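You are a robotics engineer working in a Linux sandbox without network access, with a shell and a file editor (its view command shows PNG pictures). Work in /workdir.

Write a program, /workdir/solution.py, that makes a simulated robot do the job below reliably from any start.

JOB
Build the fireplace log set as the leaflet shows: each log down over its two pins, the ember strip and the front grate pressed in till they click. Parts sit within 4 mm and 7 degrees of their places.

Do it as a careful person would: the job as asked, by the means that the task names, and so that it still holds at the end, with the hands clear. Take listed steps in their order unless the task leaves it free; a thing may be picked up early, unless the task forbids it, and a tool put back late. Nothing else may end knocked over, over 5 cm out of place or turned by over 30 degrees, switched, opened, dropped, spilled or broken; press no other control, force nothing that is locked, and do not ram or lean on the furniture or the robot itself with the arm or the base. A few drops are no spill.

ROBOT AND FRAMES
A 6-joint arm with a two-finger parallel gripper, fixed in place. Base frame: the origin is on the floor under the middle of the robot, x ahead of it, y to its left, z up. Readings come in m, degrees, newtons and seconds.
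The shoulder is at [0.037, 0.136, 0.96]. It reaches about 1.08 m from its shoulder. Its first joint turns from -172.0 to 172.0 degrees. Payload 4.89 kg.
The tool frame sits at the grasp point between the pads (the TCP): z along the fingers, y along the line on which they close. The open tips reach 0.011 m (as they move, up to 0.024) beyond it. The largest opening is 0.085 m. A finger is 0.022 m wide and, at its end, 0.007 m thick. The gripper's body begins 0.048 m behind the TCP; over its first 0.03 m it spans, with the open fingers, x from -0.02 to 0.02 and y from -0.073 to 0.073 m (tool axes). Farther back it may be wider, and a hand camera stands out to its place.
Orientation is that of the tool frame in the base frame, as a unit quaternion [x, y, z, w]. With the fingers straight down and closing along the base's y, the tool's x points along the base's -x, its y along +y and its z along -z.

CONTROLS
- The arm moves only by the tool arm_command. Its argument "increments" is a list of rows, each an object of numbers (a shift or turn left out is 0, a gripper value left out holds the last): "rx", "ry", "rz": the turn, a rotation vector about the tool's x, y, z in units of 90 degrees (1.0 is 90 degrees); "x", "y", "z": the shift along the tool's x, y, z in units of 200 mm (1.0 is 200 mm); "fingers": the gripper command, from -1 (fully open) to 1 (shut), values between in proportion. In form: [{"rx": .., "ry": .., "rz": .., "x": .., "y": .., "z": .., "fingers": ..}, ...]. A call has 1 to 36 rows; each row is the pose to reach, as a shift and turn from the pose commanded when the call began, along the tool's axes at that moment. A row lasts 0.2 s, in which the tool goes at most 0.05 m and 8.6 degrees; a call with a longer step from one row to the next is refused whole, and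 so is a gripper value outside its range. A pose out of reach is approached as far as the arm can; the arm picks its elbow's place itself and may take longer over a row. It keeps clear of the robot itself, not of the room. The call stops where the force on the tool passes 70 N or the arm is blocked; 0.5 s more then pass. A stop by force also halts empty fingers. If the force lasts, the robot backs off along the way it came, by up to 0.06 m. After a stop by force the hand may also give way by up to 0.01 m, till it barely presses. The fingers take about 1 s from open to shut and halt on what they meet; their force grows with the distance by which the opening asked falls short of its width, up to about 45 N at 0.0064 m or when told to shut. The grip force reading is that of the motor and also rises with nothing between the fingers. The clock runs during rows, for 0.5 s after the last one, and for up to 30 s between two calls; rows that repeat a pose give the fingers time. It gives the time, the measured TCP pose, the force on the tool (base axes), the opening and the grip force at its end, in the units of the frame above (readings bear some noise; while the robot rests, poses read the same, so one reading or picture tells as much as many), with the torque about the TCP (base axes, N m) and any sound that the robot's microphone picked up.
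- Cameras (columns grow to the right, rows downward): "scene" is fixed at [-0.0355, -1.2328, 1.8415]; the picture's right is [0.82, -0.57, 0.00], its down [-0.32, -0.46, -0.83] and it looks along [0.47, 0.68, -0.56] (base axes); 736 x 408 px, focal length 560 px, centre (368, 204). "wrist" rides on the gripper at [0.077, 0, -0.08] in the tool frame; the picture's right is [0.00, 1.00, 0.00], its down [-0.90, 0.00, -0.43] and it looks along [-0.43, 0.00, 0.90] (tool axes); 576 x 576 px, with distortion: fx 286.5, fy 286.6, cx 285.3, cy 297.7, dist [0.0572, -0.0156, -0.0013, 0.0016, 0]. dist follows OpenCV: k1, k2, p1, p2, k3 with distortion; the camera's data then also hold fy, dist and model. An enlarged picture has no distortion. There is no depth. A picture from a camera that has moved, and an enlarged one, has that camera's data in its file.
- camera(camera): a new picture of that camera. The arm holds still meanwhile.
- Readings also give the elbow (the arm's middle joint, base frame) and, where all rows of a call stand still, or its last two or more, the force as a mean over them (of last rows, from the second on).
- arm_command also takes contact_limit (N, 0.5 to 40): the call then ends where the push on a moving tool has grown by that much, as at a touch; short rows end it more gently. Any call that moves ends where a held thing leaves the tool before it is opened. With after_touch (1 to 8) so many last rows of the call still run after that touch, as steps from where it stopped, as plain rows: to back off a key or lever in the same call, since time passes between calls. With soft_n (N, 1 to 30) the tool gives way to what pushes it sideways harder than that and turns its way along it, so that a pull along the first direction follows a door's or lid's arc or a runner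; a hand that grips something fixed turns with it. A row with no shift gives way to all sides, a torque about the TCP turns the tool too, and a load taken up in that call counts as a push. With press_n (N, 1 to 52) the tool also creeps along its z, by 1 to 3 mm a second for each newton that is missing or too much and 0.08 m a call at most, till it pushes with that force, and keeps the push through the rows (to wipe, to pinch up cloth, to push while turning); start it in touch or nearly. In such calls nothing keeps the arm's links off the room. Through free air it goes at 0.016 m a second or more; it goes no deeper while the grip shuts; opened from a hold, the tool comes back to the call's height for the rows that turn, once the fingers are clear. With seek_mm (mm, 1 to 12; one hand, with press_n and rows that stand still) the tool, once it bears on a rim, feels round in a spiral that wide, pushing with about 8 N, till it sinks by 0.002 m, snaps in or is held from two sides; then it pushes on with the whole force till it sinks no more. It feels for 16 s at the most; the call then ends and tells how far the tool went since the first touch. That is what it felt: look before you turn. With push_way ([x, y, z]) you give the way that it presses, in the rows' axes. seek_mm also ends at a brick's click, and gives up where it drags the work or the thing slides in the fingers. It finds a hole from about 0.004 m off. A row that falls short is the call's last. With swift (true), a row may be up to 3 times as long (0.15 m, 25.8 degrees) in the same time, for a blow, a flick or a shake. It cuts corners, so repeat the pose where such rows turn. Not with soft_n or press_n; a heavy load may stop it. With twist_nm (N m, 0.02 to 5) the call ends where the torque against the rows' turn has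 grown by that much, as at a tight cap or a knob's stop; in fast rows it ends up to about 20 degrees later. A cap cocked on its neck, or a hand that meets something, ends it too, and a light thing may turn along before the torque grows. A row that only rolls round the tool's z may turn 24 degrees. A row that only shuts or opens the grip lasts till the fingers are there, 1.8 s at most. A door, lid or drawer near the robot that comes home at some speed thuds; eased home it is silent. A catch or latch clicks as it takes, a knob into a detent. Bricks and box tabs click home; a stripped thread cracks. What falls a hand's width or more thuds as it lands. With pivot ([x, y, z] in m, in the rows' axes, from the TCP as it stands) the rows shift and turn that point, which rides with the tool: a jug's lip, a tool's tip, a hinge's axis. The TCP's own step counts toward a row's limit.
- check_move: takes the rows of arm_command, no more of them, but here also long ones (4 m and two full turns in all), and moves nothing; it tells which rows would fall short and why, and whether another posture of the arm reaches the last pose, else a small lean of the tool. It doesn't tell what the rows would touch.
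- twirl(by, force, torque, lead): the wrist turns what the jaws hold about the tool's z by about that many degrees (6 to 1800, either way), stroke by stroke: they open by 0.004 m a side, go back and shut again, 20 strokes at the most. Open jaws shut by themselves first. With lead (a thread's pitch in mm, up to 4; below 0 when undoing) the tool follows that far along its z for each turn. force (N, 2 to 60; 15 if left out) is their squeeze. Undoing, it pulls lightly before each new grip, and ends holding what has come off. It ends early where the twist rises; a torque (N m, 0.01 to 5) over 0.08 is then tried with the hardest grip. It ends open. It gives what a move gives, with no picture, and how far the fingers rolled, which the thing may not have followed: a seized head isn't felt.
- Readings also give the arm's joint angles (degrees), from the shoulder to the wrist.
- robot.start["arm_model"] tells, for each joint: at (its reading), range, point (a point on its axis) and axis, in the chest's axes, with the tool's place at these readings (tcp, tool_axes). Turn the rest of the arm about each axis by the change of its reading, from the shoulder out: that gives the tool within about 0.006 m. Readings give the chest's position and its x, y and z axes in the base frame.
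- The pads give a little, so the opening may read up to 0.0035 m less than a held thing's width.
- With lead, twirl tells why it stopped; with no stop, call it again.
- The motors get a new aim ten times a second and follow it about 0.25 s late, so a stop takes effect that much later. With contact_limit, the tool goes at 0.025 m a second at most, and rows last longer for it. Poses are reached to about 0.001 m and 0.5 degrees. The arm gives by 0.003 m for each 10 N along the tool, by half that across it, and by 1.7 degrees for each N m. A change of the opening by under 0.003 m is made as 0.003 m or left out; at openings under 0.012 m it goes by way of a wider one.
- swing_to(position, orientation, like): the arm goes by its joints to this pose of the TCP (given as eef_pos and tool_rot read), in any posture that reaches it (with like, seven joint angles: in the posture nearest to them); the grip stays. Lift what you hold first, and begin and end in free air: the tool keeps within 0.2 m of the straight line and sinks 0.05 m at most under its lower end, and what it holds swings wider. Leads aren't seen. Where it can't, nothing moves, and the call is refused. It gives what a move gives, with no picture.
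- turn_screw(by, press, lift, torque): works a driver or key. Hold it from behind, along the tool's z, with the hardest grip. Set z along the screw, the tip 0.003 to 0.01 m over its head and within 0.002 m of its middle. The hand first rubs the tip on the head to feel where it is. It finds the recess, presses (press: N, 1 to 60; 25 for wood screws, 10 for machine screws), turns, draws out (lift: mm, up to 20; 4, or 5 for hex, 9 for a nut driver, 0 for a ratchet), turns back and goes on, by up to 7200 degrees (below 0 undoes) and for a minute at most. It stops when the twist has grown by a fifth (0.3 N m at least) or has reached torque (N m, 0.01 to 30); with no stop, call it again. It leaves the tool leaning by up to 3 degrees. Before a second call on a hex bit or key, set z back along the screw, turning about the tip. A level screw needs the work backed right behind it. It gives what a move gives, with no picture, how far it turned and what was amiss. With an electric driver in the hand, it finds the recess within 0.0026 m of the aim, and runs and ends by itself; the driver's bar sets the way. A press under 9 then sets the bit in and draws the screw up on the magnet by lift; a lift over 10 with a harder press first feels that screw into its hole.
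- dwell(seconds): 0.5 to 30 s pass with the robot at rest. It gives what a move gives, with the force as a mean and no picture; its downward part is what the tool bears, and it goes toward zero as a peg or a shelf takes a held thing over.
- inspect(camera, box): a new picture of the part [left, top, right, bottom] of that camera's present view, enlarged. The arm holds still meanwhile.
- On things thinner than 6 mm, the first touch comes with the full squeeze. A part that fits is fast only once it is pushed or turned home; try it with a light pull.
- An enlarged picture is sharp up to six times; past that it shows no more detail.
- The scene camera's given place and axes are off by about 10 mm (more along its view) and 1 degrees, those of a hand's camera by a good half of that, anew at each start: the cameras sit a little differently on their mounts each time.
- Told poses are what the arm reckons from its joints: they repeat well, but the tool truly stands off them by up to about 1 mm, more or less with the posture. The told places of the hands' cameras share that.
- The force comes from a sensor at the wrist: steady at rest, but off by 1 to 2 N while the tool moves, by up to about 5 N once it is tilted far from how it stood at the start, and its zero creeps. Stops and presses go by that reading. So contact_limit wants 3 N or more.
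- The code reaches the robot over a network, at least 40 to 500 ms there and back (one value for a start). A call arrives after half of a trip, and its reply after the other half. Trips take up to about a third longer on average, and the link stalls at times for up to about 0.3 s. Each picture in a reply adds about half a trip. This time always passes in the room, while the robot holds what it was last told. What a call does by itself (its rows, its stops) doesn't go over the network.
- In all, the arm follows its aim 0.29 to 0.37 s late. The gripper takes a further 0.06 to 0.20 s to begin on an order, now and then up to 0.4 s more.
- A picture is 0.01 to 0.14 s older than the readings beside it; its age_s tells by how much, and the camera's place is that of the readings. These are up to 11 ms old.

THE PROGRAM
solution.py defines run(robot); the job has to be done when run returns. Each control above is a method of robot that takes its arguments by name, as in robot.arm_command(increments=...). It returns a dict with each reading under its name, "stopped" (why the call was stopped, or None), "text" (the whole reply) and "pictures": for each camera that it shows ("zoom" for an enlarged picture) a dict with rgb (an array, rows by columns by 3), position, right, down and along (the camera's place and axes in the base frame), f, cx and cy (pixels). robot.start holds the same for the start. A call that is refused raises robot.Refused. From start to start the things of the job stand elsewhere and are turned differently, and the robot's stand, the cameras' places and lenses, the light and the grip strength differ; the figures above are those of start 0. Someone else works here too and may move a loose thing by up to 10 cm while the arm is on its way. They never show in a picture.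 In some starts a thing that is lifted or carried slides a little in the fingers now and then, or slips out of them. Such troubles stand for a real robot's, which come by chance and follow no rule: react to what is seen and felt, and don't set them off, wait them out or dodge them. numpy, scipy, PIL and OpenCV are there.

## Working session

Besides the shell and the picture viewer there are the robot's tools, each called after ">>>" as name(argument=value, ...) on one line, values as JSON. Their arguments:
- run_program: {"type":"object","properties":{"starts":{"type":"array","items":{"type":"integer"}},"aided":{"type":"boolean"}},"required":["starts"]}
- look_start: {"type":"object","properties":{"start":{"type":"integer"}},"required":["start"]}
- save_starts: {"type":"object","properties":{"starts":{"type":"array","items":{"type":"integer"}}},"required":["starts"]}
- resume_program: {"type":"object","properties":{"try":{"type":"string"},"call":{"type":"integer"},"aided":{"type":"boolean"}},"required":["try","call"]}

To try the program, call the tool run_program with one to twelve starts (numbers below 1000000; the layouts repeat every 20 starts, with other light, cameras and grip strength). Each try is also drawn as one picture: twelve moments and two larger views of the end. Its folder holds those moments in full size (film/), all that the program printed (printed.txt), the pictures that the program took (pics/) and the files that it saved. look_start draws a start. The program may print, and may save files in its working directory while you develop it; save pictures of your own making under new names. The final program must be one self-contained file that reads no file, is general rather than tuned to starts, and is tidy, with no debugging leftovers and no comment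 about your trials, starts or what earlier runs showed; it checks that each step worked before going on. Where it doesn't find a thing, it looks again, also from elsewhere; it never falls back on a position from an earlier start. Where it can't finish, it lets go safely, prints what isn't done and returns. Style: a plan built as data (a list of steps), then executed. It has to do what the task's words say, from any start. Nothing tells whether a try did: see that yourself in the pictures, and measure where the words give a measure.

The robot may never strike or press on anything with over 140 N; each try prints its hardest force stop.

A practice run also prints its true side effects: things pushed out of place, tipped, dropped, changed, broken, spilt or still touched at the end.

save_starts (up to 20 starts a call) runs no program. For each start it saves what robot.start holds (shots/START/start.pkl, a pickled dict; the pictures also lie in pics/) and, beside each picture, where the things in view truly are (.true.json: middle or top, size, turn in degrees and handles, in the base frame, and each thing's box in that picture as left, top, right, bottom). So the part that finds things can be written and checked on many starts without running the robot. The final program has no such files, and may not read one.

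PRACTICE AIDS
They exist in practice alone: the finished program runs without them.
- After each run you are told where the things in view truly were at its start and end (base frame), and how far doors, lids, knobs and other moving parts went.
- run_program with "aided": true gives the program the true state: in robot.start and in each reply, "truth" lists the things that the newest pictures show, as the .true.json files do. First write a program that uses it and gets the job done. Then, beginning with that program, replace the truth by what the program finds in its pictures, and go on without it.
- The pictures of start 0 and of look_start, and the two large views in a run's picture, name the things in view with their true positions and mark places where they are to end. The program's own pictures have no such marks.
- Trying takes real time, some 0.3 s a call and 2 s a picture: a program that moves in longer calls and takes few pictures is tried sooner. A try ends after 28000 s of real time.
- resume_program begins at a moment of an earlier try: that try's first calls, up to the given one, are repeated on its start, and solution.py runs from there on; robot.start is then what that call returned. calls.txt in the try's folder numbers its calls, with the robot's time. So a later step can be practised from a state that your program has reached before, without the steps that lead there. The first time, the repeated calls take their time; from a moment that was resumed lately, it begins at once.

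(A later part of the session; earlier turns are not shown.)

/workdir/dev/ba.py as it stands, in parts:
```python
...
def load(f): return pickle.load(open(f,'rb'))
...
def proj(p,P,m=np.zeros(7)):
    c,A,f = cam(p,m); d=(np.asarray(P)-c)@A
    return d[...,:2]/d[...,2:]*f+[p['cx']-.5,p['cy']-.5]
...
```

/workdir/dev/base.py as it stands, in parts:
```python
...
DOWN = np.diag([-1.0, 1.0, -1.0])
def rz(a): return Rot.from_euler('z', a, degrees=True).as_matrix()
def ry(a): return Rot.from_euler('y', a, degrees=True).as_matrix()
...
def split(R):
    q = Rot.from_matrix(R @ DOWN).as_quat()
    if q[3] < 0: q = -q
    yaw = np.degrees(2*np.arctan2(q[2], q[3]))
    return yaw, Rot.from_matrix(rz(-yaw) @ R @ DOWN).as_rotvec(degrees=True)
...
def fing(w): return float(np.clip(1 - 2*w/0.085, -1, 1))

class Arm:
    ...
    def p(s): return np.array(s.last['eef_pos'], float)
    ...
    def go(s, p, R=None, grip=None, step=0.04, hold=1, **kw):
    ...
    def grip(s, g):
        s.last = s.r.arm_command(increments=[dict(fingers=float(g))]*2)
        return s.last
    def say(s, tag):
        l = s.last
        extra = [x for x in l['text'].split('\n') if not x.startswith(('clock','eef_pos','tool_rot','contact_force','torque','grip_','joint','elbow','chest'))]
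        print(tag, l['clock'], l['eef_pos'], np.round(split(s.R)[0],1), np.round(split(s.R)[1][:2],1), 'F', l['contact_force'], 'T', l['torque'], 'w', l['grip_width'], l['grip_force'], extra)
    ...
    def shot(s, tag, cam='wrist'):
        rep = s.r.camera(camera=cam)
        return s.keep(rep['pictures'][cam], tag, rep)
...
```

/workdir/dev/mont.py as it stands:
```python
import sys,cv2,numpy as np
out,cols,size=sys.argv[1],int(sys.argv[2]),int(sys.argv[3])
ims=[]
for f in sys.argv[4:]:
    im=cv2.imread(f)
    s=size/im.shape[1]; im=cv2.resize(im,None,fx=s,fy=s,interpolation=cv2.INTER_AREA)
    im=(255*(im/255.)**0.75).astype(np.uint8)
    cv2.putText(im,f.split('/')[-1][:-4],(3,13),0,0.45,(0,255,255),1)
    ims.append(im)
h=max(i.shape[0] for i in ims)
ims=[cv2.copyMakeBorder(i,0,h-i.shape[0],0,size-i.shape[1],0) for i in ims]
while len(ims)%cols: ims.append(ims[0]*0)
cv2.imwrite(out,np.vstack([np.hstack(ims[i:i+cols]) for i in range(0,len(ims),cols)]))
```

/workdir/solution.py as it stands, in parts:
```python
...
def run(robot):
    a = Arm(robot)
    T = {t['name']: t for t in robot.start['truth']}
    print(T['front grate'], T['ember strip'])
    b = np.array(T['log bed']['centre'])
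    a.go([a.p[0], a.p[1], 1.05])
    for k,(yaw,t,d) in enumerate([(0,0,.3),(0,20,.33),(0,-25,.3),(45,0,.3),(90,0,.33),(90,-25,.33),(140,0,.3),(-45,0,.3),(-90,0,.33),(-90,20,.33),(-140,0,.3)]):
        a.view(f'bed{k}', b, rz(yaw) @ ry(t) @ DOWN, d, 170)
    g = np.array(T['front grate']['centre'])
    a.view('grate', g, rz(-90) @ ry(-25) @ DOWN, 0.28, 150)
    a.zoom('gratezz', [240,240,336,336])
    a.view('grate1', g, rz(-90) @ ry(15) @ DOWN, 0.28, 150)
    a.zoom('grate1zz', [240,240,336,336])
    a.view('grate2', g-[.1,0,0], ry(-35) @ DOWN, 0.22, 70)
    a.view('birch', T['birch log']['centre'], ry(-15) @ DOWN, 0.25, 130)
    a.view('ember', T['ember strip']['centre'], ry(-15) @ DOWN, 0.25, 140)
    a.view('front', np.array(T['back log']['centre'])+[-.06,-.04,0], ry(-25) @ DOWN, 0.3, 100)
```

View /workdir/pics/o2.png

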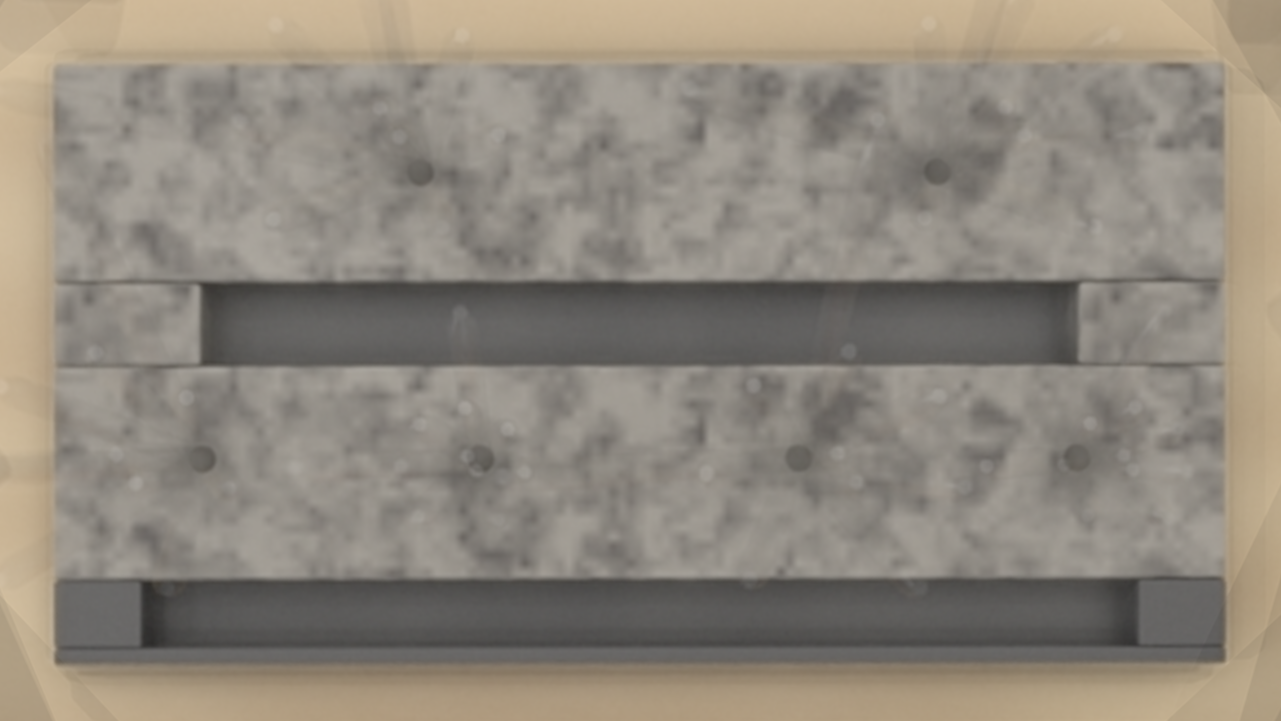

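```bash
cd /workdir; cat >> dev/base.py <<'EOF'
    def fine(s, p, R, tag=None, n=3):
        for i in range(n):
            e = np.array(p)-s.p; w = Rot.from_matrix(R @ s.R.T).as_rotvec(degrees=True)
            if tag: print(tag, np.round(e*1000,1), np.round(w,2))
            if np.abs(e).max()<.00025 and np.abs(w).max()<.12: break
            s.go(p, R, hold=2)
def reach(w): return 0.024 - 0.0571*(1-np.sqrt(1-((w/2-0.005)/0.0571)**2))
def tr(a, name):
    return [(t['centre'], t['yaw'], t['tilt'], t['foot_top_z']) for t in a.truth if t['name']==name]
EOF
cat dev/base.py > solution.py; cat >> solution.py <<'EOF'

def run(robot):
    a = Arm(robot)
    T = robot.start['truth']
    b = np.array([0.7742,-0.0525,0.77]); by=-88.0
    def B(x,y,z=0): return b + rz(by) @ np.array([x,y,z])/1000
    a.go([a.p[0], a.p[1], 1.0])
    def do(name, k, w, tipz, dest, dyaw, seat, press):
        t = [t for t in T if t['name']==name][k]
        c = np.array(t['centre']); yaw = (t['yaw']+135)%180-135
        R = rz(yaw) @ DOWN
        z = 0.75+tipz+reach(w)
        a.go([c[0],c[1],0.92], R, grip=fing(w+0.025))
        tag=name.replace(' ','')+str(k)
        a.go([c[0],c[1],z], R); a.say('down')
        a.grip(1); a.say('grip')
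        a.go([c[0],c[1],0.92], R); a.say('up')
        R = rz(by+dyaw) @ DOWN
        a.go([dest[0],dest[1],0.92], R)
        zz = max(z+0.083, 0) if 'log' in name else z+0.026
        if name=='front grate': zz=z+0.026
        a.go([dest[0],dest[1],zz], R)
        a.fine([dest[0],dest[1],zz], R, 'fine')
        a.shot(tag+'hand'); print(tr(a,name))
        a.go([dest[0],dest[1],z+seat-0.003], R, contact_limit=8, step=0.004); a.say(f'insert {z+seat:.4f}')
        a.shot(tag+'in'); print(tr(a,name))
        if press:
            a.last = robot.arm_command(increments=[dict(z=0.0)]*12, press_n=15, seek_mm=3); a.say('seek')
            a.last = robot.arm_command(increments=[dict(z=0.0)]*10, press_n=45); a.say('press')
        a.grip(fing(w+0.01)); a.say('open')
        a.go(a.p+[0,0,0.1], R)
        a.shot(tag+'after'); print(tr(a,name))
    do('ember strip',0,0.02,0.013,B(0,10),0,0.008,True)
    do('back log',0,0.048,0.016,B(10,48),0,0.02,False)
    do('front log',0,0.045,0.016,B(-75,-24),0,0.02,False)
    do('front log',1,0.045,0.016,B(75,-24),0,0.02,False)
    do('birch log',0,0.033,0.006,B(-82.5,12),52.6,0.06,False)
    do('charred log',0,0.031,0.006,B(57.5,12),64.1,0.06,False)
    do('front grate',0,0.006,0.028,B(0,-63),0,0.008,True)
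EOF
```

```text
(no output)
```

>>> run_program(starts=[2], aided=true)

```text
start 2: the program ran to its end; ended at 210 s after 109 calls; force stops 1, the hardest at 71 N; side effects: none; picture: runs/006_start2/film.png
truly, at the start (base frame, m): log bed middle [0.774, -0.052, 0.79], turned -88.0 degrees; back log middle [0.777, 0.334, 0.77], turned -8.0 degrees; front log middle [0.69, 0.21, 0.77], turned 2.0 degrees; front log middle [0.845, 0.205, 0.77], turned 2.0 degrees; birch log middle [0.812, -0.266, 0.764], turned 2.0 degrees; charred log middle [0.754, -0.338, 0.764], turned 2.0 degrees; ember strip middle [0.652, -0.057, 0.763], turned -88.0 degrees; front grate middle [0.787, -0.407, 0.776], turned 2.0 degrees
truly, at the end (base frame, m): log bed middle [0.774, -0.052, 0.79], turned -88.0 degrees; back log middle [0.822, -0.06, 0.79], turned -88.0 degrees; front log middle [0.747, 0.022, 0.79], turned -88.0 degrees; front log middle [0.753, -0.128, 0.79], turned -88.0 degrees; birch log middle [0.783, 0.03, 0.824], turned -35.0 degrees; charred log middle [0.789, -0.11, 0.824], turned -24.0 degrees; ember strip middle [0.784, -0.052, 0.774], turned -88.0 degrees; front grate middle [0.711, -0.055, 0.787], turned -88.0 degrees; plywood board middle [0.774, -0.052, 0.746], turned -88.0 degrees; helicopter leaflet middle [1.089, -0.22, 0.873], turned 90.0 degrees; log set leaflet middle [1.071, 0.21, 0.873], turned -90.0 degrees
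  0.2] [ 0.56 -0.12 -0.11]
[([0.788, -0.11, 0.847], -24.0, 0, [0.833, 0.86])]
insert 0.8390 170.8 [0.7886, -0.1097, 0.8398] -23.8 [0.2 0. ] F [-1.1, 1.1, 0.6] T [-0.15, -0.07, 0.0] w 0.0309 39.7 ['stops so far: 1, the hardest at 71 N', "stopped in row 8: the force on the tool changed by as much as was asked; the commanded pose now lies on the row's line, as far along as the tool got"]
[([0.789, -0.11, 0.824], -24.0, 0, [0.81, 0.837])]
open 172.9 [0.7886, -0.1097, 0.8398] -23.8 [0.2 0. ] F [0.1, 0.5, 0.0] T [-0.08, 0.01, 0.01] w 0.0407 0.1 ['mean force: [-0.12, 0.66, -0.16]', 'stops so far: 1, the hardest at 71 N']
[([0.789, -0.11, 0.824], -24.0, 0, [0.81, 0.837])]
down 181.0 [0.7866, -0.4085, 0.8016] 1.8 [-0.1  0. ] F [-0.4, 0.3, -0.1] T [-0.05, -0.06, 0.01] w 0.0309 0.2 ['stops so far: 1, the hardest at 71 N']
grip 182.9 [0.7867, -0.4083, 0.8018] 1.8 [-0.1  0. ] F [-0.7, 0.0, 0.0] T [-0.05, -0.08, 0.02] w 0.0063 39.2 ['mean force: [-0.43, 0.4, -0.01]', 'stops so far: 1, the hardest at 71 N']
up 184.6 [0.7869, -0.4069, 0.9199] 2.3 [0.2 0.1] F [-0.3, 0.7, -1.9] T [-0.11, -0.04, -0.01] w 0.0063 39.6 ['stops so far: 1, the hardest at 71 N']
fine [-0.6 -0.5  0.2] [-0.09  0.24  0.38]
fine [ 0.3  0.4 -0.2] [-0.09  0.24 -0.11]
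fine [-0.7 -0.5  0.2] [ 0.16 -0.16 -0.11]
[([0.711, -0.055, 0.802], -88.0, 0, [0.776, 0.828])]
insert 0.8100 196.8 [0.7112, -0.0551, 0.8141] -88.4 [ 0.2 -0. ] F [-1.3, 0.7, -0.2] T [-0.16, -0.06, 0.07] w 0.0063 39.8 ['stops so far: 1, the hardest at 71 N', "stopped in row 7: the force on the tool changed by as much as was asked; the commanded pose now lies on the row's line, as far along as the tool got"]
[([0.711, -0.055, 0.788], -88.0, 0, [0.762, 0.813])]
seek 202.5 [0.7104, -0.0545, 0.8137] -88.2 [0.2 0.1] F [1.3, -0.5, 0.7] T [0.0, 0.05, -0.01] w 0.0063 39.6 ['mean force: [-0.47, 0.44, 5.71]', 'the tool went since the first touch: [-0.0008, 0.0005, 0.0]', 'stops so far: 1, the hardest at 71 N', 'stopped in row 12: it sank and bears again, or is held from two sides; the commanded pose is now the measured one']
press 205.4 [0.7109, -0.0548, 0.7985] -88.1 [ 0.2 -0.1] F [-9.3, 3.4, 42.5] T [-0.06, 0.54, 0.0] w 0.0063 39.3 ['mean force: [-5.25, 1.47, 28.43]', 'heard: snap', 'stops so far: 1, the hardest at 71 N']
open 208.3 [0.711, -0.0548, 0.7985] -88.1 [ 0.1 -0.1] F [0.4, 0.6, 0.0] T [-0.1, 0.06, 0.01] w 0.016 0.0 ['mean force: [0.16, 0.5, 0.12]', 'stops so far: 1, the hardest at 71 N']
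[([0.711, -0.055, 0.787], -88.0, 0, [0.761, 0.812])]
```

```bash
cd /workdir; sed -e "s/'stops so far[^']*'//; s/the commanded pose now.*//" runs/006_start2/printed.txt | cut -c1-260 | head -42; A=runs/006_start2; python3 dev/mont.py pics/m.png 3 520 $A/{emberstrip0hand,emberstrip0after,backlog0hand,frontlog0hand,birchlog0hand,charredlog0hand,frontgrate0hand,frontgrate0in,frontgrate0after}.png
```

```text
down 6.9 [0.6528, -0.0569, 0.7866] -87.9 [ 0.3 -0. ] F [-0.2, 0.4, 0.2] T [-0.07, -0.03, 0.01] w 0.0451 0.0 []
grip 8.8 [0.6527, -0.0569, 0.7868] -87.9 [ 0.4 -0.1] F [-0.7, 0.2, 0.3] T [-0.07, -0.08, 0.0] w 0.0199 39.5 ['mean force: [-0.41, 0.18, 0.23]']
up 10.7 [0.652, -0.0569, 0.9201] -87.9 [-0.2  0. ] F [0.2, 0.4, -0.4] T [-0.06, 0.03, -0.01] w 0.0199 39.7 []
fine [-0.   0.4 -0.7] [ 0.    0.   -0.11]
fine [ 0.5 -0.5  0.9] [0.   0.   0.38]
fine [-0.2  0.2 -0.1] [ 0.    0.   -0.11]
[([0.784, -0.052, 0.789], -88.0, 1, [0.776, 0.803])]
insert 0.7948 19.7 [0.7841, -0.0522, 0.7987] -88.1 [ 0.5 -0. ] F [-0.3, 0.1, 1.3] T [-0.05, -0.01, 0.0] w 0.0199 39.7 ["stopped in row 7: the force on the tool changed by as much as was asked; 
[([0.784, -0.052, 0.775], -88.0, 0, [0.762, 0.788])]
seek 37.6 [0.7834, -0.051, 0.7975] -89.4 [0.3 0.2] F [8.8, -2.1, 7.8] T [0.04, -0.13, 1.0] w 0.0204 40.4 ['mean force: [0.6, 0.66, 6.9]', 'the tool went since the first touch: [-0.001, 0.0013, -0.0013]']
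press 39.6 [0.7837, -0.0511, 0.7943] -89.4 [0.4 0.1] F [-0.1, 0.2, 4.0] T [-0.05, 0.01, 0.24] w 0.0204 39.6 ['mean force: [5.05, 0.44, 28.9]', 'heard: snap', , 'stopped in row 7: the force on the tool passed its limit at 71 N (the readings are from after the s
open 41.1 [0.7837, -0.051, 0.7939] -89.7 [ 0.3 -0. ] F [0.0, 0.2, 1.4] T [-0.08, -0.04, 0.01] w 0.03 0.0 ['mean force: [0.28, 0.19, 2.28]', ]
[([0.784, -0.052, 0.774], -88.0, 0, [0.761, 0.787])]
down 48.3 [0.7781, 0.3345, 0.7866] -8.0 [ 0.  -0.5] F [-0.1, 0.4, 0.6] T [-0.07, -0.01, 0.01] w 0.0733 0.0 []
grip 50.2 [0.778, 0.3342, 0.7868] -7.5 [-0.1 -0.4] F [-2.4, -0.7, 2.6] T [-0.04, -0.15, -0.03] w 0.0483 39.6 ['mean force: [-0.31, -0.07, 0.73]', ]
up 52.1 [0.7774, 0.3337, 0.9195] -8.0 [ 0.2 -0.1] F [-0.2, 0.0, -2.4] T [-0.01, -0.02, -0.01] w 0.0483 39.3 []
fine [ 0.7 -0.5  0.2] [-0.16 -0.   -0.19]
fine [ 0.2  0.1 -0.1] [-0.16 -0.    0.38]
fine [-1.  -0.5  0.5] [ 0.09 -0.4  -0.27]
[([0.822, -0.06, 0.853], -88.0, 0, [0.833, 0.874])]
insert 0.8067 66.1 [0.8219, -0.0611, 0.8066] -87.9 [-0.  -0.3] F [0.5, -1.8, 2.2] T [-0.12, 0.01, -0.05] w 0.0483 39.6 []
[([0.822, -0.06, 0.79], -88.0, 0, [0.77, 0.81])]
open 68.4 [0.8218, -0.0611, 0.8066] -87.9 [-0.  -0.2] F [-0.5, -0.1, 0.1] T [0.0, -0.07, 0.0] w 0.058 0.0 ['mean force: [-0.2, -0.01, -0.28]', ]
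[([0.822, -0.06, 0.79], -88.0, 0, [0.77, 0.81])]
down 75.8 [0.6901, 0.2094, 0.7875] 1.9 [0.1 0.1] F [0.4, 0.0, 0.2] T [-0.02, 0.05, 0.01] w 0.0699 0.0 []
grip 77.6 [0.69, 0.2096, 0.7874] 1.9 [0.1 0.1] F [-0.3, -0.1, 0.8] T [0.01, 0.1, 0.0] w 0.0443 39.0 ['mean force: [-0.08, -0.01, 0.35]', ]
up 79.5 [0.6904, 0.2102, 0.9198] 1.9 [0.1 0.1] F [-0.2, 0.0, -1.7] T [-0.01, -0.02, 0.0] w 0.0443 38.8 []
fine [-0.  -0.2  0.5] [-0.33  0.16  0.22]
fine [-0.  -0.4 -0.3] [ 0.   -0.16 -0.27]
fine [-0.7  0.6  0.7] [0.32 0.01 0.22]
[([0.748, 0.023, 0.854], -88.0, 0, [0.834, 0.874]), ([0.845, 0.205, 0.77], 2.0, 0, [0.75, 0.79])]
insert 0.8073 93.8 [0.7472, 0.0215, 0.8079] -88.4 [0.5 0.2] F [-1.4, 0.7, 0.6] T [-0.08, -0.09, 0.01] w 0.0443 38.7 [, "stopped in row 18: the force on the tool changed by as much as was asked; 
[([0.747, 0.022, 0.791], -88.0, 0, [0.77, 0.811]), ([0.845, 0.205, 0.77], 2.0, 0, [0.75, 0.79])]
open 95.9 [0.7472, 0.0214, 0.8079] -88.4 [0.5 0.2] F [-0.2, 0.3, 0.0] T [-0.05, -0.02, 0.01] w 0.0548 0.0 ['mean force: [-0.56, 0.26, 0.14]', ]
[([0.747, 0.022, 0.79], -88.0, 0, [0.77, 0.81]), ([0.845, 0.205, 0.77], 2.0, 0, [0.75, 0.79])]
down 103.3 [0.8447, 0.2058, 0.7877] 1.8 [0.  0.1] F [0.0, 0.6, 0.2] T [-0.07, 0.01, 0.0] w 0.0708 0.1 []
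grip 105.1 [0.8445, 0.2055, 0.7876] 1.8 [0.2 0.3] F [-0.8, 0.1, 0.8] T [-0.05, 0.0, 0.02] w 0.0443 38.7 ['mean force: [-0.11, 0.05, 0.35]', ]
up 107.0 [0.8445, 0.2054, 0.9192] 1.8 [-0.2  0. ] F [0.0, 0.3, -1.3] T [-0.06, 0.01, 0.01] w 0.0443 38.6 []
fine [ 0.1 -0.6  0.5] [ 0.    0.   -0.27]
fine [-0.7  0.2 -0.4] [0.  0.  0.3]
fine [0.9 0.1 0.2] [ 0.    0.   -0.27]
[([0.747, 0.022, 0.79], -88.0, 0, [0.77, 0.81]), ([0.753, -0.129, 0.853], -88.0, 0, [0.832, 0.873])]
```

View /workdir/pics/m.png

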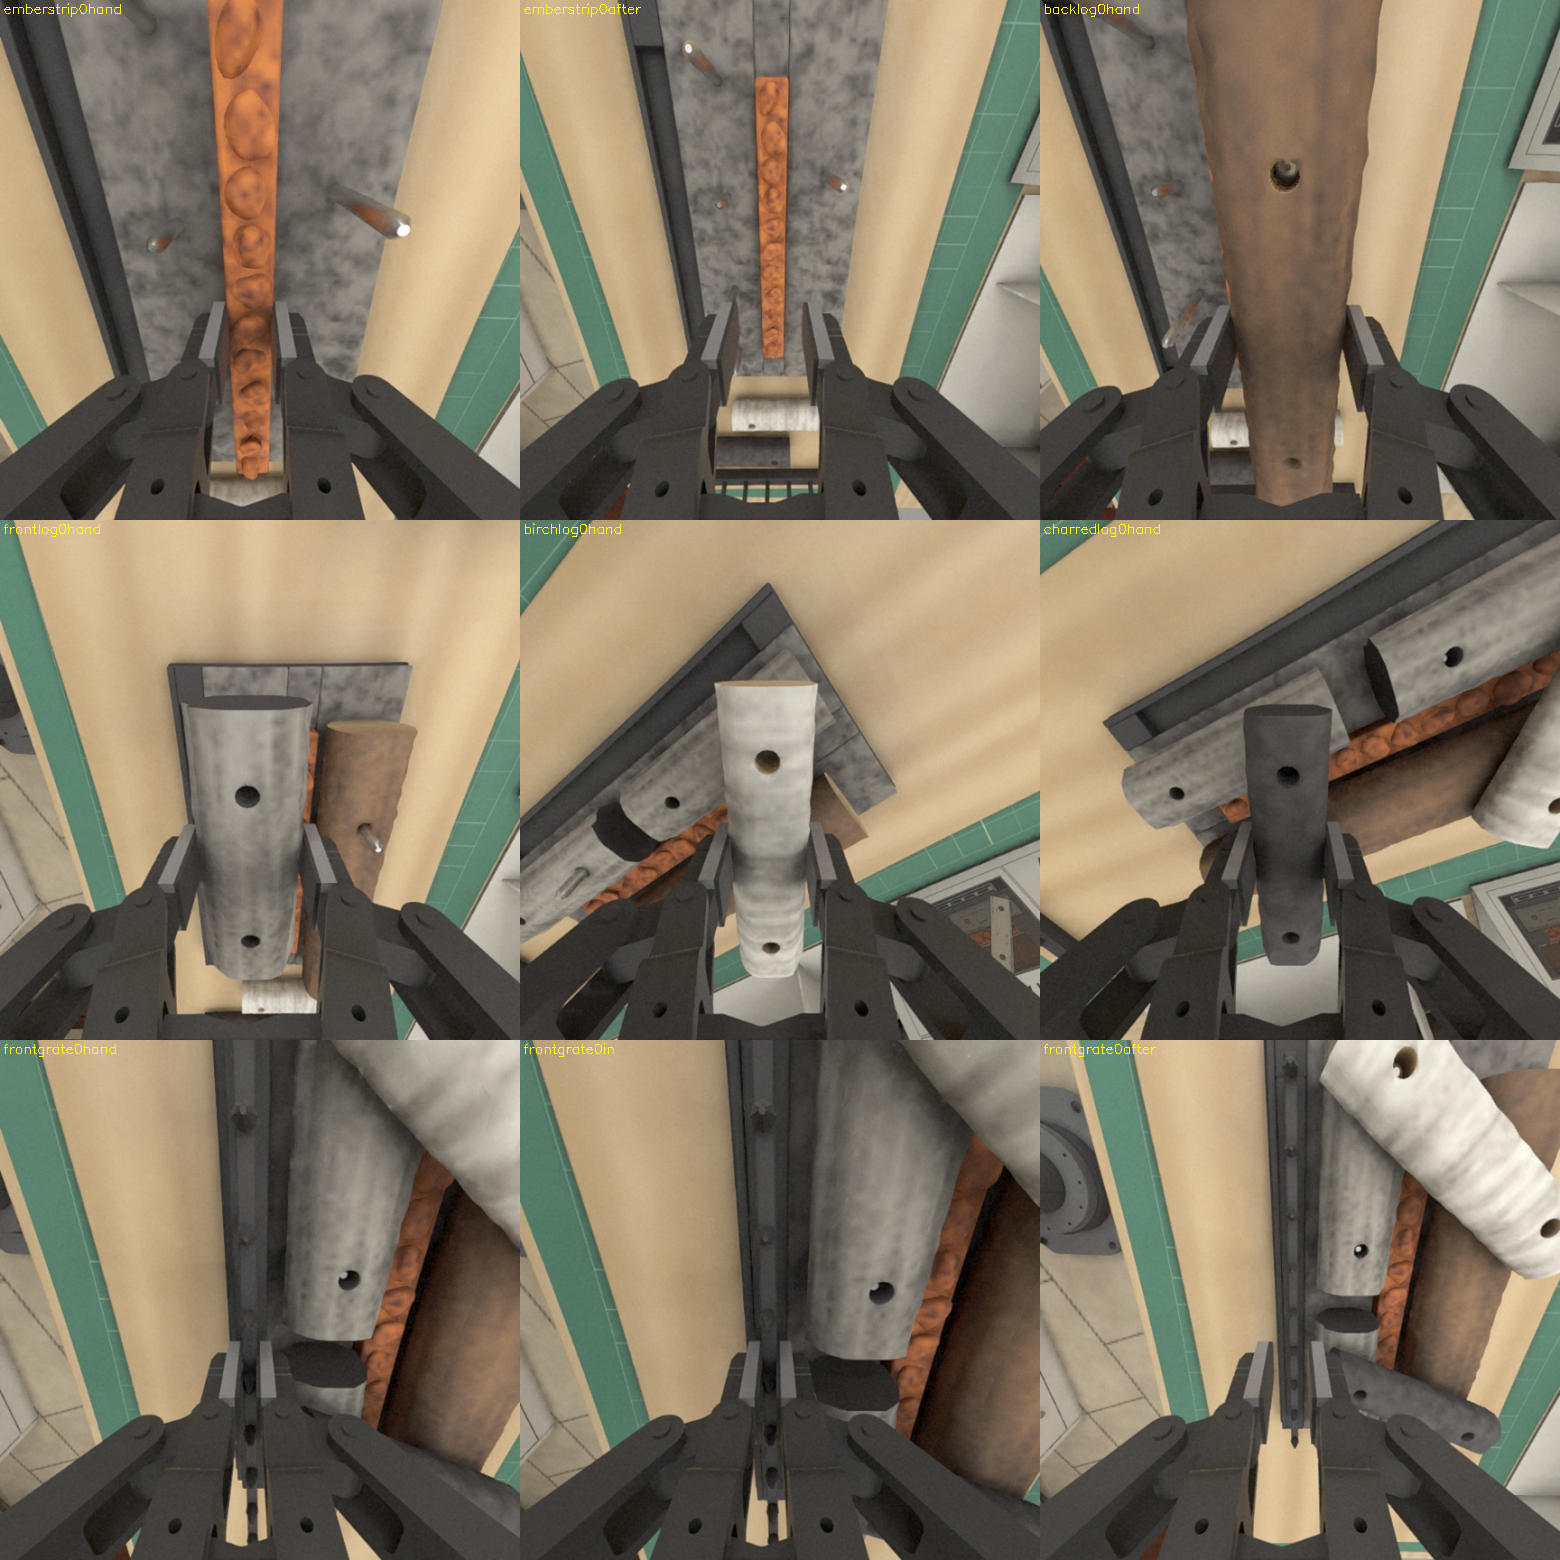

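```bash
cd /workdir; grep -n camera runs/006_start2/calls.txt | tr '\n' ';'; cat dev/base.py > solution.py; cat >> solution.py <<'EOF'

def run(robot):
    a = Arm(robot)
    b = np.array([0.7742,-0.0525,0.77]); by=-88.0
    def B(x,y,z=0): return b + rz(by) @ np.array([x,y,z])/1000
    p0=a.p
    def rel(): return np.round(rz(-by)@(a.p-p0)*1000,1), np.round(split(a.R)[0]-by,2), np.round(split(a.R)[1][:2],1)
    for d in [0,0,0,.0003,.0003,.0003,.0003,-.0003,-.0003,-.0003,-.0003,0,0]:
        a.last = robot.arm_command(increments=[dict(y=d/.2)]*3); print('y',d,rel())
    for d in [.15,.15,.15,-.15,-.15,-.15]:
        a.last = robot.arm_command(increments=[dict(rz=d/90)]*3); print('rz',d,rel())
    z=0.7868
    for dx,dy,dyaw in [(0,1,0),(0,-1,0),(0,2,0),(0,-2,0),(0,3,0),(1,0,0),(-1,0,0),(2,0,0),(-2,0,0),(3,0,0),(-3,0,0),(0,0,1),(0,0,-1),(0,0,2)]:
        d=B(dx,10+dy); R=rz(by+dyaw)@DOWN
        a.go([d[0],d[1],z+0.024],R); s=rel()
        a.go([d[0],d[1],z+0.009], R, contact_limit=8, step=0.003)
        print((dx,dy,dyaw), s, '->', rel(), 'foot', round((a.p[2]-z-.02)*1000,1), a.last['contact_force'], a.last['torque'])
        a.go(a.p+[0,0,.012])
EOF
```

```text
10:10 17.4 s camera;12:12 19.9 s camera;17:17 43.0 s camera;27:27 61.5 s camera;29:29 66.3 s camera;32:32 70.3 s camera;42:42 89.1 s camera;44:44 94.0 s camera;47:47 97.8 s camera;57:57 116.6 s camera;59:59 121.5 s camera;62:62 125.8 s camera;72:72 144.1 s camera;74:74 146.9 s camera;77:77 150.9 s camera;87:87 168.1 s camera;89:89 171.1 s camera;92:92 174.8 s camera;102:102 194.6 s camera;104:104 197.1 s camera;109:109 210.2 s camera;
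```

>>> resume_program(try="runs/006_start2", call=10, aided=true)

```text
start 2: the program ran to its end; ended at 110 s after 61 calls; force stops 0; side effects: ls embers is still touched; picture: runs/007_start2/film.png
truly, at the start (base frame, m): log bed middle [0.774, -0.052, 0.79], turned -88.0 degrees; back log middle [0.777, 0.334, 0.77], turned -8.0 degrees; front log middle [0.69, 0.21, 0.77], turned 2.0 degrees; front log middle [0.845, 0.205, 0.77], turned 2.0 degrees; birch log middle [0.812, -0.266, 0.764], turned 2.0 degrees; charred log middle [0.754, -0.338, 0.764], turned 2.0 degrees; ember strip middle [0.652, -0.057, 0.763], turned -88.0 degrees; front grate middle [0.787, -0.407, 0.776], turned 2.0 degrees
truly, at the end (base frame, m): log bed middle [0.774, -0.052, 0.79], turned -88.0 degrees; back log middle [0.777, 0.334, 0.77], turned -8.0 degrees; front log middle [0.69, 0.21, 0.77], turned 2.0 degrees; front log middle [0.845, 0.205, 0.77], turned 2.0 degrees; birch log middle [0.812, -0.266, 0.764], turned 2.0 degrees; charred log middle [0.754, -0.338, 0.764], turned 2.0 degrees; ember strip middle [0.784, -0.052, 0.795], turned -86.0 degrees; front grate middle [0.787, -0.407, 0.776], turned 2.0 degrees; plywood board middle [0.774, -0.052, 0.746], turned -88.0 degrees; helicopter leaflet middle [1.089, -0.22, 0.873], turned 90.0 degrees; log set leaflet middle [1.071, 0.21, 0.873], turned -90.0 degrees
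), array([-0. , -0.3])) -> (array([ -0.5,  -0.7, -13.9]), np.float64(-0.06), array([0.4, 0.1])) foot -8.0 [1.0, -0.6, 5.1] [-0.13, -0.25, 0.02]
(0, 2, 0) (array([-0.3,  1.3, -2.2]), np.float64(-0.06), array([ 0.2, -0.2])) -> (array([-0.2,  1.9, -6.1]), np.float64(-0.06), array([ 0.2, -0. ])) foot -0.2 [-0.2, -0.2, 0.2] [0.05, -0.03, -0.01]
(0, -2, 0) (array([ 0. , -1.7, -2.7]), np.float64(-0.06), array([-0.2,  0.3])) -> (array([ -0.4,  -1.3, -14.1]), np.float64(-0.06), array([ 0.3, -0. ])) foot -8.2 [3.8, 0.7, 3.4] [-0.22, -0.16, -0.01]
(0, 3, 0) (array([-0.5,  2.4, -1.8]), np.float64(0.11), array([ 0.3, -0.2])) -> (array([-0.6,  2.9, -6.5]), np.float64(0.11), array([ 0.3, -0.2])) foot -0.6 [-0.4, 0.5, 0.1] [-0.04, -0.06, 0.02]
(1, 0, 0) (array([ 0.5, -0.2, -2.6]), np.float64(-0.38), array([-0.4, -0.1])) -> (array([  0.3,  -0.3, -13.6]), np.float64(0.11), array([0. , 0.2])) foot -7.7 [-0.6, 1.4, 0.3] [-0.05, 0.01, 0.01]
(-1, 0, 0) (array([-1.4,  0.1, -1.8]), np.float64(0.11), array([0. , 0.2])) -> (array([ -0.6,  -0.1, -13.9]), np.float64(0.11), array([ 0.2, -0. ])) foot -8.0 [0.0, -1.2, 6.3] [-0.1, 0.04, 0.0]
(2, 0, 0) (array([ 1. , -0.5, -1.3]), np.float64(-0.38), array([ 0.3, -0.2])) -> (array([  0.2,   0.1, -10.6]), np.float64(0.11), array([ 0.1, -0.7])) foot -4.7 [-0.1, 0.0, -0.2] [0.04, -0.03, 0.0]
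(-2, 0, 0) (array([-2.4, -0.5, -1.7]), np.float64(0.11), array([ 0.1, -0.1])) -> (array([ -0.7,  -0.4, -14.2]), np.float64(0.11), array([-0. , -0.2])) foot -8.3 [0.2, -0.6, 1.0] [-0.04, 0.19, 0.01]
(3, 0, 0) (array([ 2.8, -0.2, -1.7]), np.float64(0.11), array([ 0.1, -0.1])) -> (array([  2.1,  -0.1, -11. ]), np.float64(0.11), array([-0.1, -0.9])) foot -5.1 [-0.1, 0.4, 0.4] [0.01, 0.05, 0.07]
(-3, 0, 0) (array([-3.7,  0.2, -1.7]), np.float64(0.11), array([-0. , -0.2])) -> (array([ -2.5,  -0.1, -11.1]), np.float64(-0.06), array([-0.1,  0.9])) foot -5.2 [-0.4, -0.1, 0.3] [0.09, -0.03, 0.03]
(0, 0, 1) (array([-0.3, -0.2, -2.6]), np.float64(1.0), array([-0.1,  0.2])) -> (array([-0.3,  0.4, -6.6]), np.float64(0.92), array([ 0.1, -0.8])) foot -0.7 [0.1, 0.1, 0.7] [-0.19, -0.02, 0.02]
(0, 0, -1) (array([-1.3,  0. , -1.9]), np.float64(-0.87), array([-0.3,  0. ])) -> (array([-0.1, -0.4, -6.8]), np.float64(-1.03), array([-0. , -0.6])) foot -0.9 [0.0, 0.0, 0.5] [0.02, 0.0, 0.02]
(0, 0, 2) (array([-0. , -0.3, -2.3]), np.float64(2.3), array([-0.3, -0.1])) -> (array([-0.6,  0.9, -6.5]), np.float64(1.81), array([ 0.2, -0.3])) foot -0.6 [0.3, 0.2, 1.0] [-0.18, -0.03, 0.03]
```

```bash
cd /workdir; head -22 runs/007_start2/printed.txt | sed 's/array//g; s/np.float64//g'
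```

```text
y 0 (([0. , 0.1, 0. ]), (0.11), ([0., 0.]))
y 0 (([0. , 0.1, 0. ]), (0.11), ([0., 0.]))
y 0 (([0. , 0.1, 0. ]), (0.11), ([0., 0.]))
y 0.0003 (([0., 0., 0.]), (0.11), ([0., 0.]))
y 0.0003 (([-0.8,  0.7,  0. ]), (0.11), ([0., 0.]))
y 0.0003 (([0.1, 1.5, 0.3]), (0.11), ([0., 0.]))
y 0.0003 (([0.1, 1.5, 0.3]), (0.11), ([0., 0.]))
y -0.0003 (([0.1, 1.5, 0.3]), (0.11), ([0., 0.]))
y -0.0003 (([0.1, 1.5, 0.3]), (0.11), ([0., 0.]))
y -0.0003 (([0.1, 1.5, 0.3]), (0.11), ([0., 0.]))
y -0.0003 (([-0.3,  0.1,  0.4]), (0.11), ([0., 0.]))
y 0 (([-0.3,  0.1,  0.4]), (0.11), ([0., 0.]))
y 0 (([-0.3,  0.1,  0.4]), (0.11), ([0., 0.]))
rz 0.15 (([-0.3,  0.1,  0.4]), (0.11), ([0., 0.]))
rz 0.15 (([-0.3,  0.1,  0.4]), (0.11), ([0., 0.]))
rz 0.15 (([-0.3,  0.1,  0.2]), (-0.38), ([0., 0.]))
rz -0.15 (([-0.3,  0.1,  0.3]), (-0.38), ([0., 0.]))
rz -0.15 (([-0.3,  0.2,  0.1]), (0.11), ([0., 0.]))
rz -0.15 (([-0.3,  0.2,  0.1]), (0.11), ([0., 0.]))
(0, 1, 0) (([-0.9,  0.8, -1.4]), (0.11), ([0., 0.])) -> (([  0.2,  -0.2, -13.9]), (0.11), ([ 0.5, -0. ])) foot -8.0 [-1.1, 0.7, 1.0] [-0.07, -0.08, 0.0]
(0, -1, 0) (([-0.1, -1.1, -2.4]), (0.11), ([-0. , -0.3])) -> (([ -0.5,  -0.7, -13.9]), (-0.06), ([0.4, 0.1])) foot -8.0 [1.0, -0.6, 5.1] [-0.13, -0.25, 0.02]
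(0, 2, 0) (([-0.3,  1.3, -2.2]), (-0.06), ([ 0.2, -0.2])) -> (([-0.2,  1.9, -6.1]), (-0.06), ([ 0.2, -0. ])) foot -0.2 [-0.2, -0.2, 0.2] [0.05, -0.03, -0.01]
```

```bash
cd /workdir/dev; cat > t2.py <<'EOF'
from ba import *
def plane(p,o,ex,ey,hx,hy,m,res=.00025):
    xs=np.arange(-hx,hx+1e-9,res); ys=np.arange(hy,-hy-1e-9,-res)
    X,Y=np.meshgrid(xs,ys); P=np.array(o)+X[...,None]*ex+Y[...,None]*ey
    uv=proj(p,P,m).astype(np.float32)
    im=cv2.remap(p['rgb'],uv[...,0],uv[...,1],cv2.INTER_CUBIC)
    im=(255*(im[...,::-1]/255)**.6).astype(np.uint8).copy()
    for k in np.arange(-200,201,10):
        u=int(round((k/1000+hx)/res)); v=int(round((hy-k/1000)/res))
        cv2.line(im,(u,0),(u,14 if k%50==0 else 6),(0,0,255)); cv2.line(im,(0,v),(14 if k%50==0 else 6,v),(0,0,255))
    return im
def d(a): return np.array([np.cos(np.radians(a)),np.sin(np.radians(a)),0])
Z=np.array([0,0,1.])
if __name__=='__main__':
    m,z=load('../runs/005_start15/cal.pkl'); m2,z2=load('../runs/005_start2/cal.pkl')
    A='../runs/005_start2/'; B='../runs/005_start15/'
    ims=[plane(load(B+'grate1z.pkl'),[.811,-.471,.756],d(164),d(74)*np.cos(.14)-Z*.14,.14,.035,m),
     plane(load(A+'gratez.pkl'),np.array([.7863,-.407,.775])+d(92)*.003,d(2),Z,.14,.035,m2),
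     plane(load(A+'bedfzz.pkl' if 0 else A+'bed2z.pkl'),np.array([.7733,-.052,.80])+d(2)*-.024,d(-88),Z,.14,.04,m2),
     plane(load(B+'emberz.pkl'),[.684,-.062,.769],d(-73),d(17),.14,.025,m)]
    cv2.imwrite('../pics/m.png',np.vstack(ims))
EOF
python3 t2.py
```

```text
(no output)
```

View /workdir/pics/m.png

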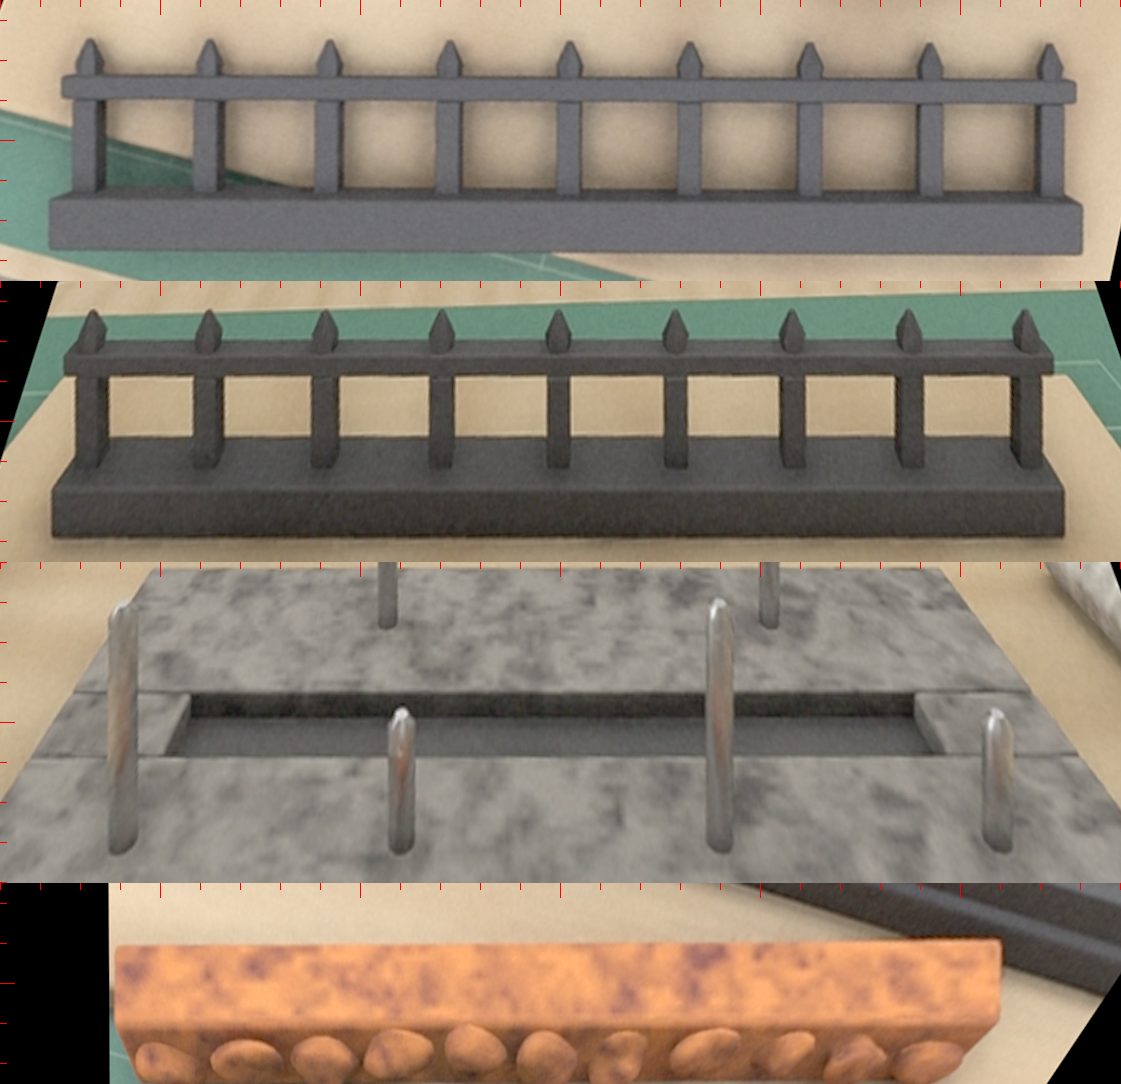

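```bash
cd /workdir; cat dev/base.py > solution.py; cat >> solution.py <<'EOF'

def d(a): return np.array([np.cos(np.radians(a)),np.sin(np.radians(a)),0])
Z=np.array([0,0,1.])
def run(robot):
    a = Arm(robot)
    a.go([a.p[0], a.p[1], 1.0])
    off=np.array([.0014,-.0004,0])
    post=np.array([.811,-.471,.75])+d(164)*.0022+d(74)*-.002+off
    t=50
    R=rz(74)@ry(t)@DOWN
    def tcp(corner,R,sx,w): return corner - R@np.array([sx*.011,0,reach(w)])
    w=0.022
    a.go(tcp(post+Z*.12,R,-1,w),R,grip=fing(w)); a.say('above')
    a.go(tcp(post+Z*.02,R,-1,w),R); a.say('near')
    a.shot('near')
    a.go(tcp(post-Z*.004,R,-1,w),R,contact_limit=4,step=.003); a.say('touch'); print('corner z', a.p+a.R@np.array([-.011,0,reach(w)]))
    a.shot('touch'); a.shot('touch_s','scene')
    a.go(a.p+Z*.001,R)
    a.grip(1); a.say('grip'); p1=a.p; R1=a.R
    a.go(a.p+Z*.06,R); a.say('up')
    a.shot('up'); print(tr(a,'front grate'))
    hold=R1.T@(post+Z*.0045-p1)
    R2=rz(74)@ry(t-98)@DOWN
    dest=np.array([.80,-.46,.75+.0245])
    a.go(dest+Z*.07-R2@hold,R2); a.say('turned')
    a.shot('turned'); print(tr(a,'front grate')); a.shot('turned_s','scene')
    a.go(dest+Z*.03-R2@hold,R2); a.say('low')
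    a.shot('low_s','scene'); print(tr(a,'front grate'))
EOF
```

```text
(no output)
```

>>> run_program(starts=[15], aided=true)

```text
start 15: the program ran to its end; ended at 21 s after 16 calls; force stops 0; side effects: ls fret is still touched; picture: runs/008_start15/film.png
truly, at the start (base frame, m): log bed middle [0.822, -0.104, 0.79], turned -91.0 degrees; back log middle [0.826, 0.246, 0.77], turned -1.0 degrees; front log middle [0.75, 0.162, 0.77], turned -1.0 degrees; front log middle [0.905, 0.15, 0.77], turned -1.0 degrees; birch log middle [0.85, -0.319, 0.764], turned -1.0 degrees; charred log middle [0.789, -0.388, 0.764], turned -1.0 degrees; ember strip middle [0.684, -0.062, 0.76], turned -73.0 degrees; front grate middle [0.811, -0.471, 0.756], turned 164.0 degrees; plywood board middle [0.822, -0.104, 0.746], turned -91.0 degrees
truly, at the end (base frame, m): log bed middle [0.822, -0.104, 0.79], turned -91.0 degrees; back log middle [0.826, 0.246, 0.77], turned -1.0 degrees; front log middle [0.75, 0.162, 0.77], turned -1.0 degrees; front log middle [0.905, 0.15, 0.77], turned -1.0 degrees; birch log middle [0.85, -0.319, 0.764], turned -1.0 degrees; charred log middle [0.789, -0.388, 0.764], turned -1.0 degrees; ember strip middle [0.684, -0.062, 0.76], turned -73.0 degrees; front grate middle [0.8, -0.46, 0.832], turned 164.0 degrees; plywood board middle [0.822, -0.104, 0.746], turned -91.0 degrees; helicopter leaflet middle [1.139, -0.27, 0.873], turned 90.0 degrees
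above 4.8 [0.8126, -0.4621, 0.8942] 74.0 [ 0.2 49.9] F [1.4, -2.8, 0.2] T [0.28, 0.09, -0.24] w 0.0224 0.0 []
near 6.5 [0.8128, -0.4623, 0.7932] 73.9 [ 0. 50.] F [2.2, -2.4, -0.3] T [0.17, 0.15, -0.29] w 0.0224 0.1 []
touch 9.5 [0.813, -0.4619, 0.7751] 73.9 [ 0. 50.] F [1.6, -1.8, 0.1] T [0.16, 0.1, -0.2] w 0.0224 0.0 ["stopped in row 9: the force on the tool changed by as much as was asked; the commanded pose now lies on the row's line, as far along as the tool got"]
corner z [ 0.80991719 -0.47254476  0.75145445]
grip 13.2 [0.813, -0.462, 0.7765] 73.9 [ 0. 50.] F [2.1, -2.4, 0.0] T [0.2, 0.09, -0.21] w 0.0061 37.2 ['mean force: [1.89, -2.34, 0.38]']
up 14.7 [0.8132, -0.462, 0.8367] 73.9 [ 0.1 49.9] F [2.1, -2.7, -1.4] T [0.27, 0.13, -0.31] w 0.0061 37.0 []
[([0.811, -0.472, 0.817], 164.0, 93, [0.808, 0.827])]
turned 18.4 [0.7955, -0.4776, 0.8484] 74.0 [ -0.4 -26.8] F [0.5, 1.2, -3.4] T [-0.04, 0.03, 0.0] w 0.0061 37.7 ['out of reach, approached as far as the arm can: row 12 (row 12: joint 3 at its end (1 is at the shoulder); short by 0.003 m and 7.0 degrees)']
[([0.801, -0.461, 0.834], 164.0, 17, [0.806, 0.862])]
low 20.1 [0.795, -0.4763, 0.8456] 73.9 [ -0.6 -28.3] F [0.2, 1.5, -2.8] T [-0.13, 0.03, -0.03] w 0.0061 37.1 ['out of reach, approached as far as the arm can: row 1 (row 1: joint 3 at its end (1 is at the shoulder); short by 0.01 m and 6.0 degrees)']
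[([0.8, -0.46, 0.832], 164.0, 15, [0.804, 0.86])]
```

```bash
cd /workdir; A=runs/008_start15; python3 dev/mont.py pics/m.png 2 600 $A/{touch,up,touch_s,turned_s}.png; python3 - <<'EOF'
import pickle
for i in (0,4,15):
    m=pickle.load(open(f'/workdir/shots/{i}/start.pkl','rb'))['arm_model']; print(m['at'],m['point'],m['tcp'])
EOF
```

```text
[9.81, 2.67, 0.0, 107.64, 110.28, 90.0, 9.84] [[0.06, 0.0, 0.0], [0.0365, 0.136, 0.0], [0.0365, 0.136, 0.0], [0.0783, 0.0103, 0.4245], [0.4406, 0.0729, 0.2885], [0.4189, 0.198, 0.2885], [0.5174, 0.2151, 0.1885]] [0.5174, 0.215, 0.0464]
[-74.09, -8.17, 0.0, 117.82, 109.63, 90.0, -74.08] [[0.06, 0.0, 0.0], [0.1927, 0.0378, 0.0], [0.1927, 0.0378, 0.0], [0.0502, 0.06, 0.4207], [0.1514, -0.295, 0.2888], [0.2735, -0.2602, 0.2888], [0.3009, -0.3564, 0.1888]] [0.3009, -0.3563, 0.0467]
[-39.35, 6.16, 0.0, 98.09, 104.2, 90.09, -39.33] [[0.06, 0.0, 0.0], [0.1475, 0.1067, 0.0], [0.1475, 0.1067, 0.0], [0.0997, -0.0235, 0.4225], [0.3935, -0.2644, 0.3261], [0.474, -0.1662, 0.3261], [0.5512, -0.2296, 0.226]] [0.551, -0.2297, 0.0839]
```

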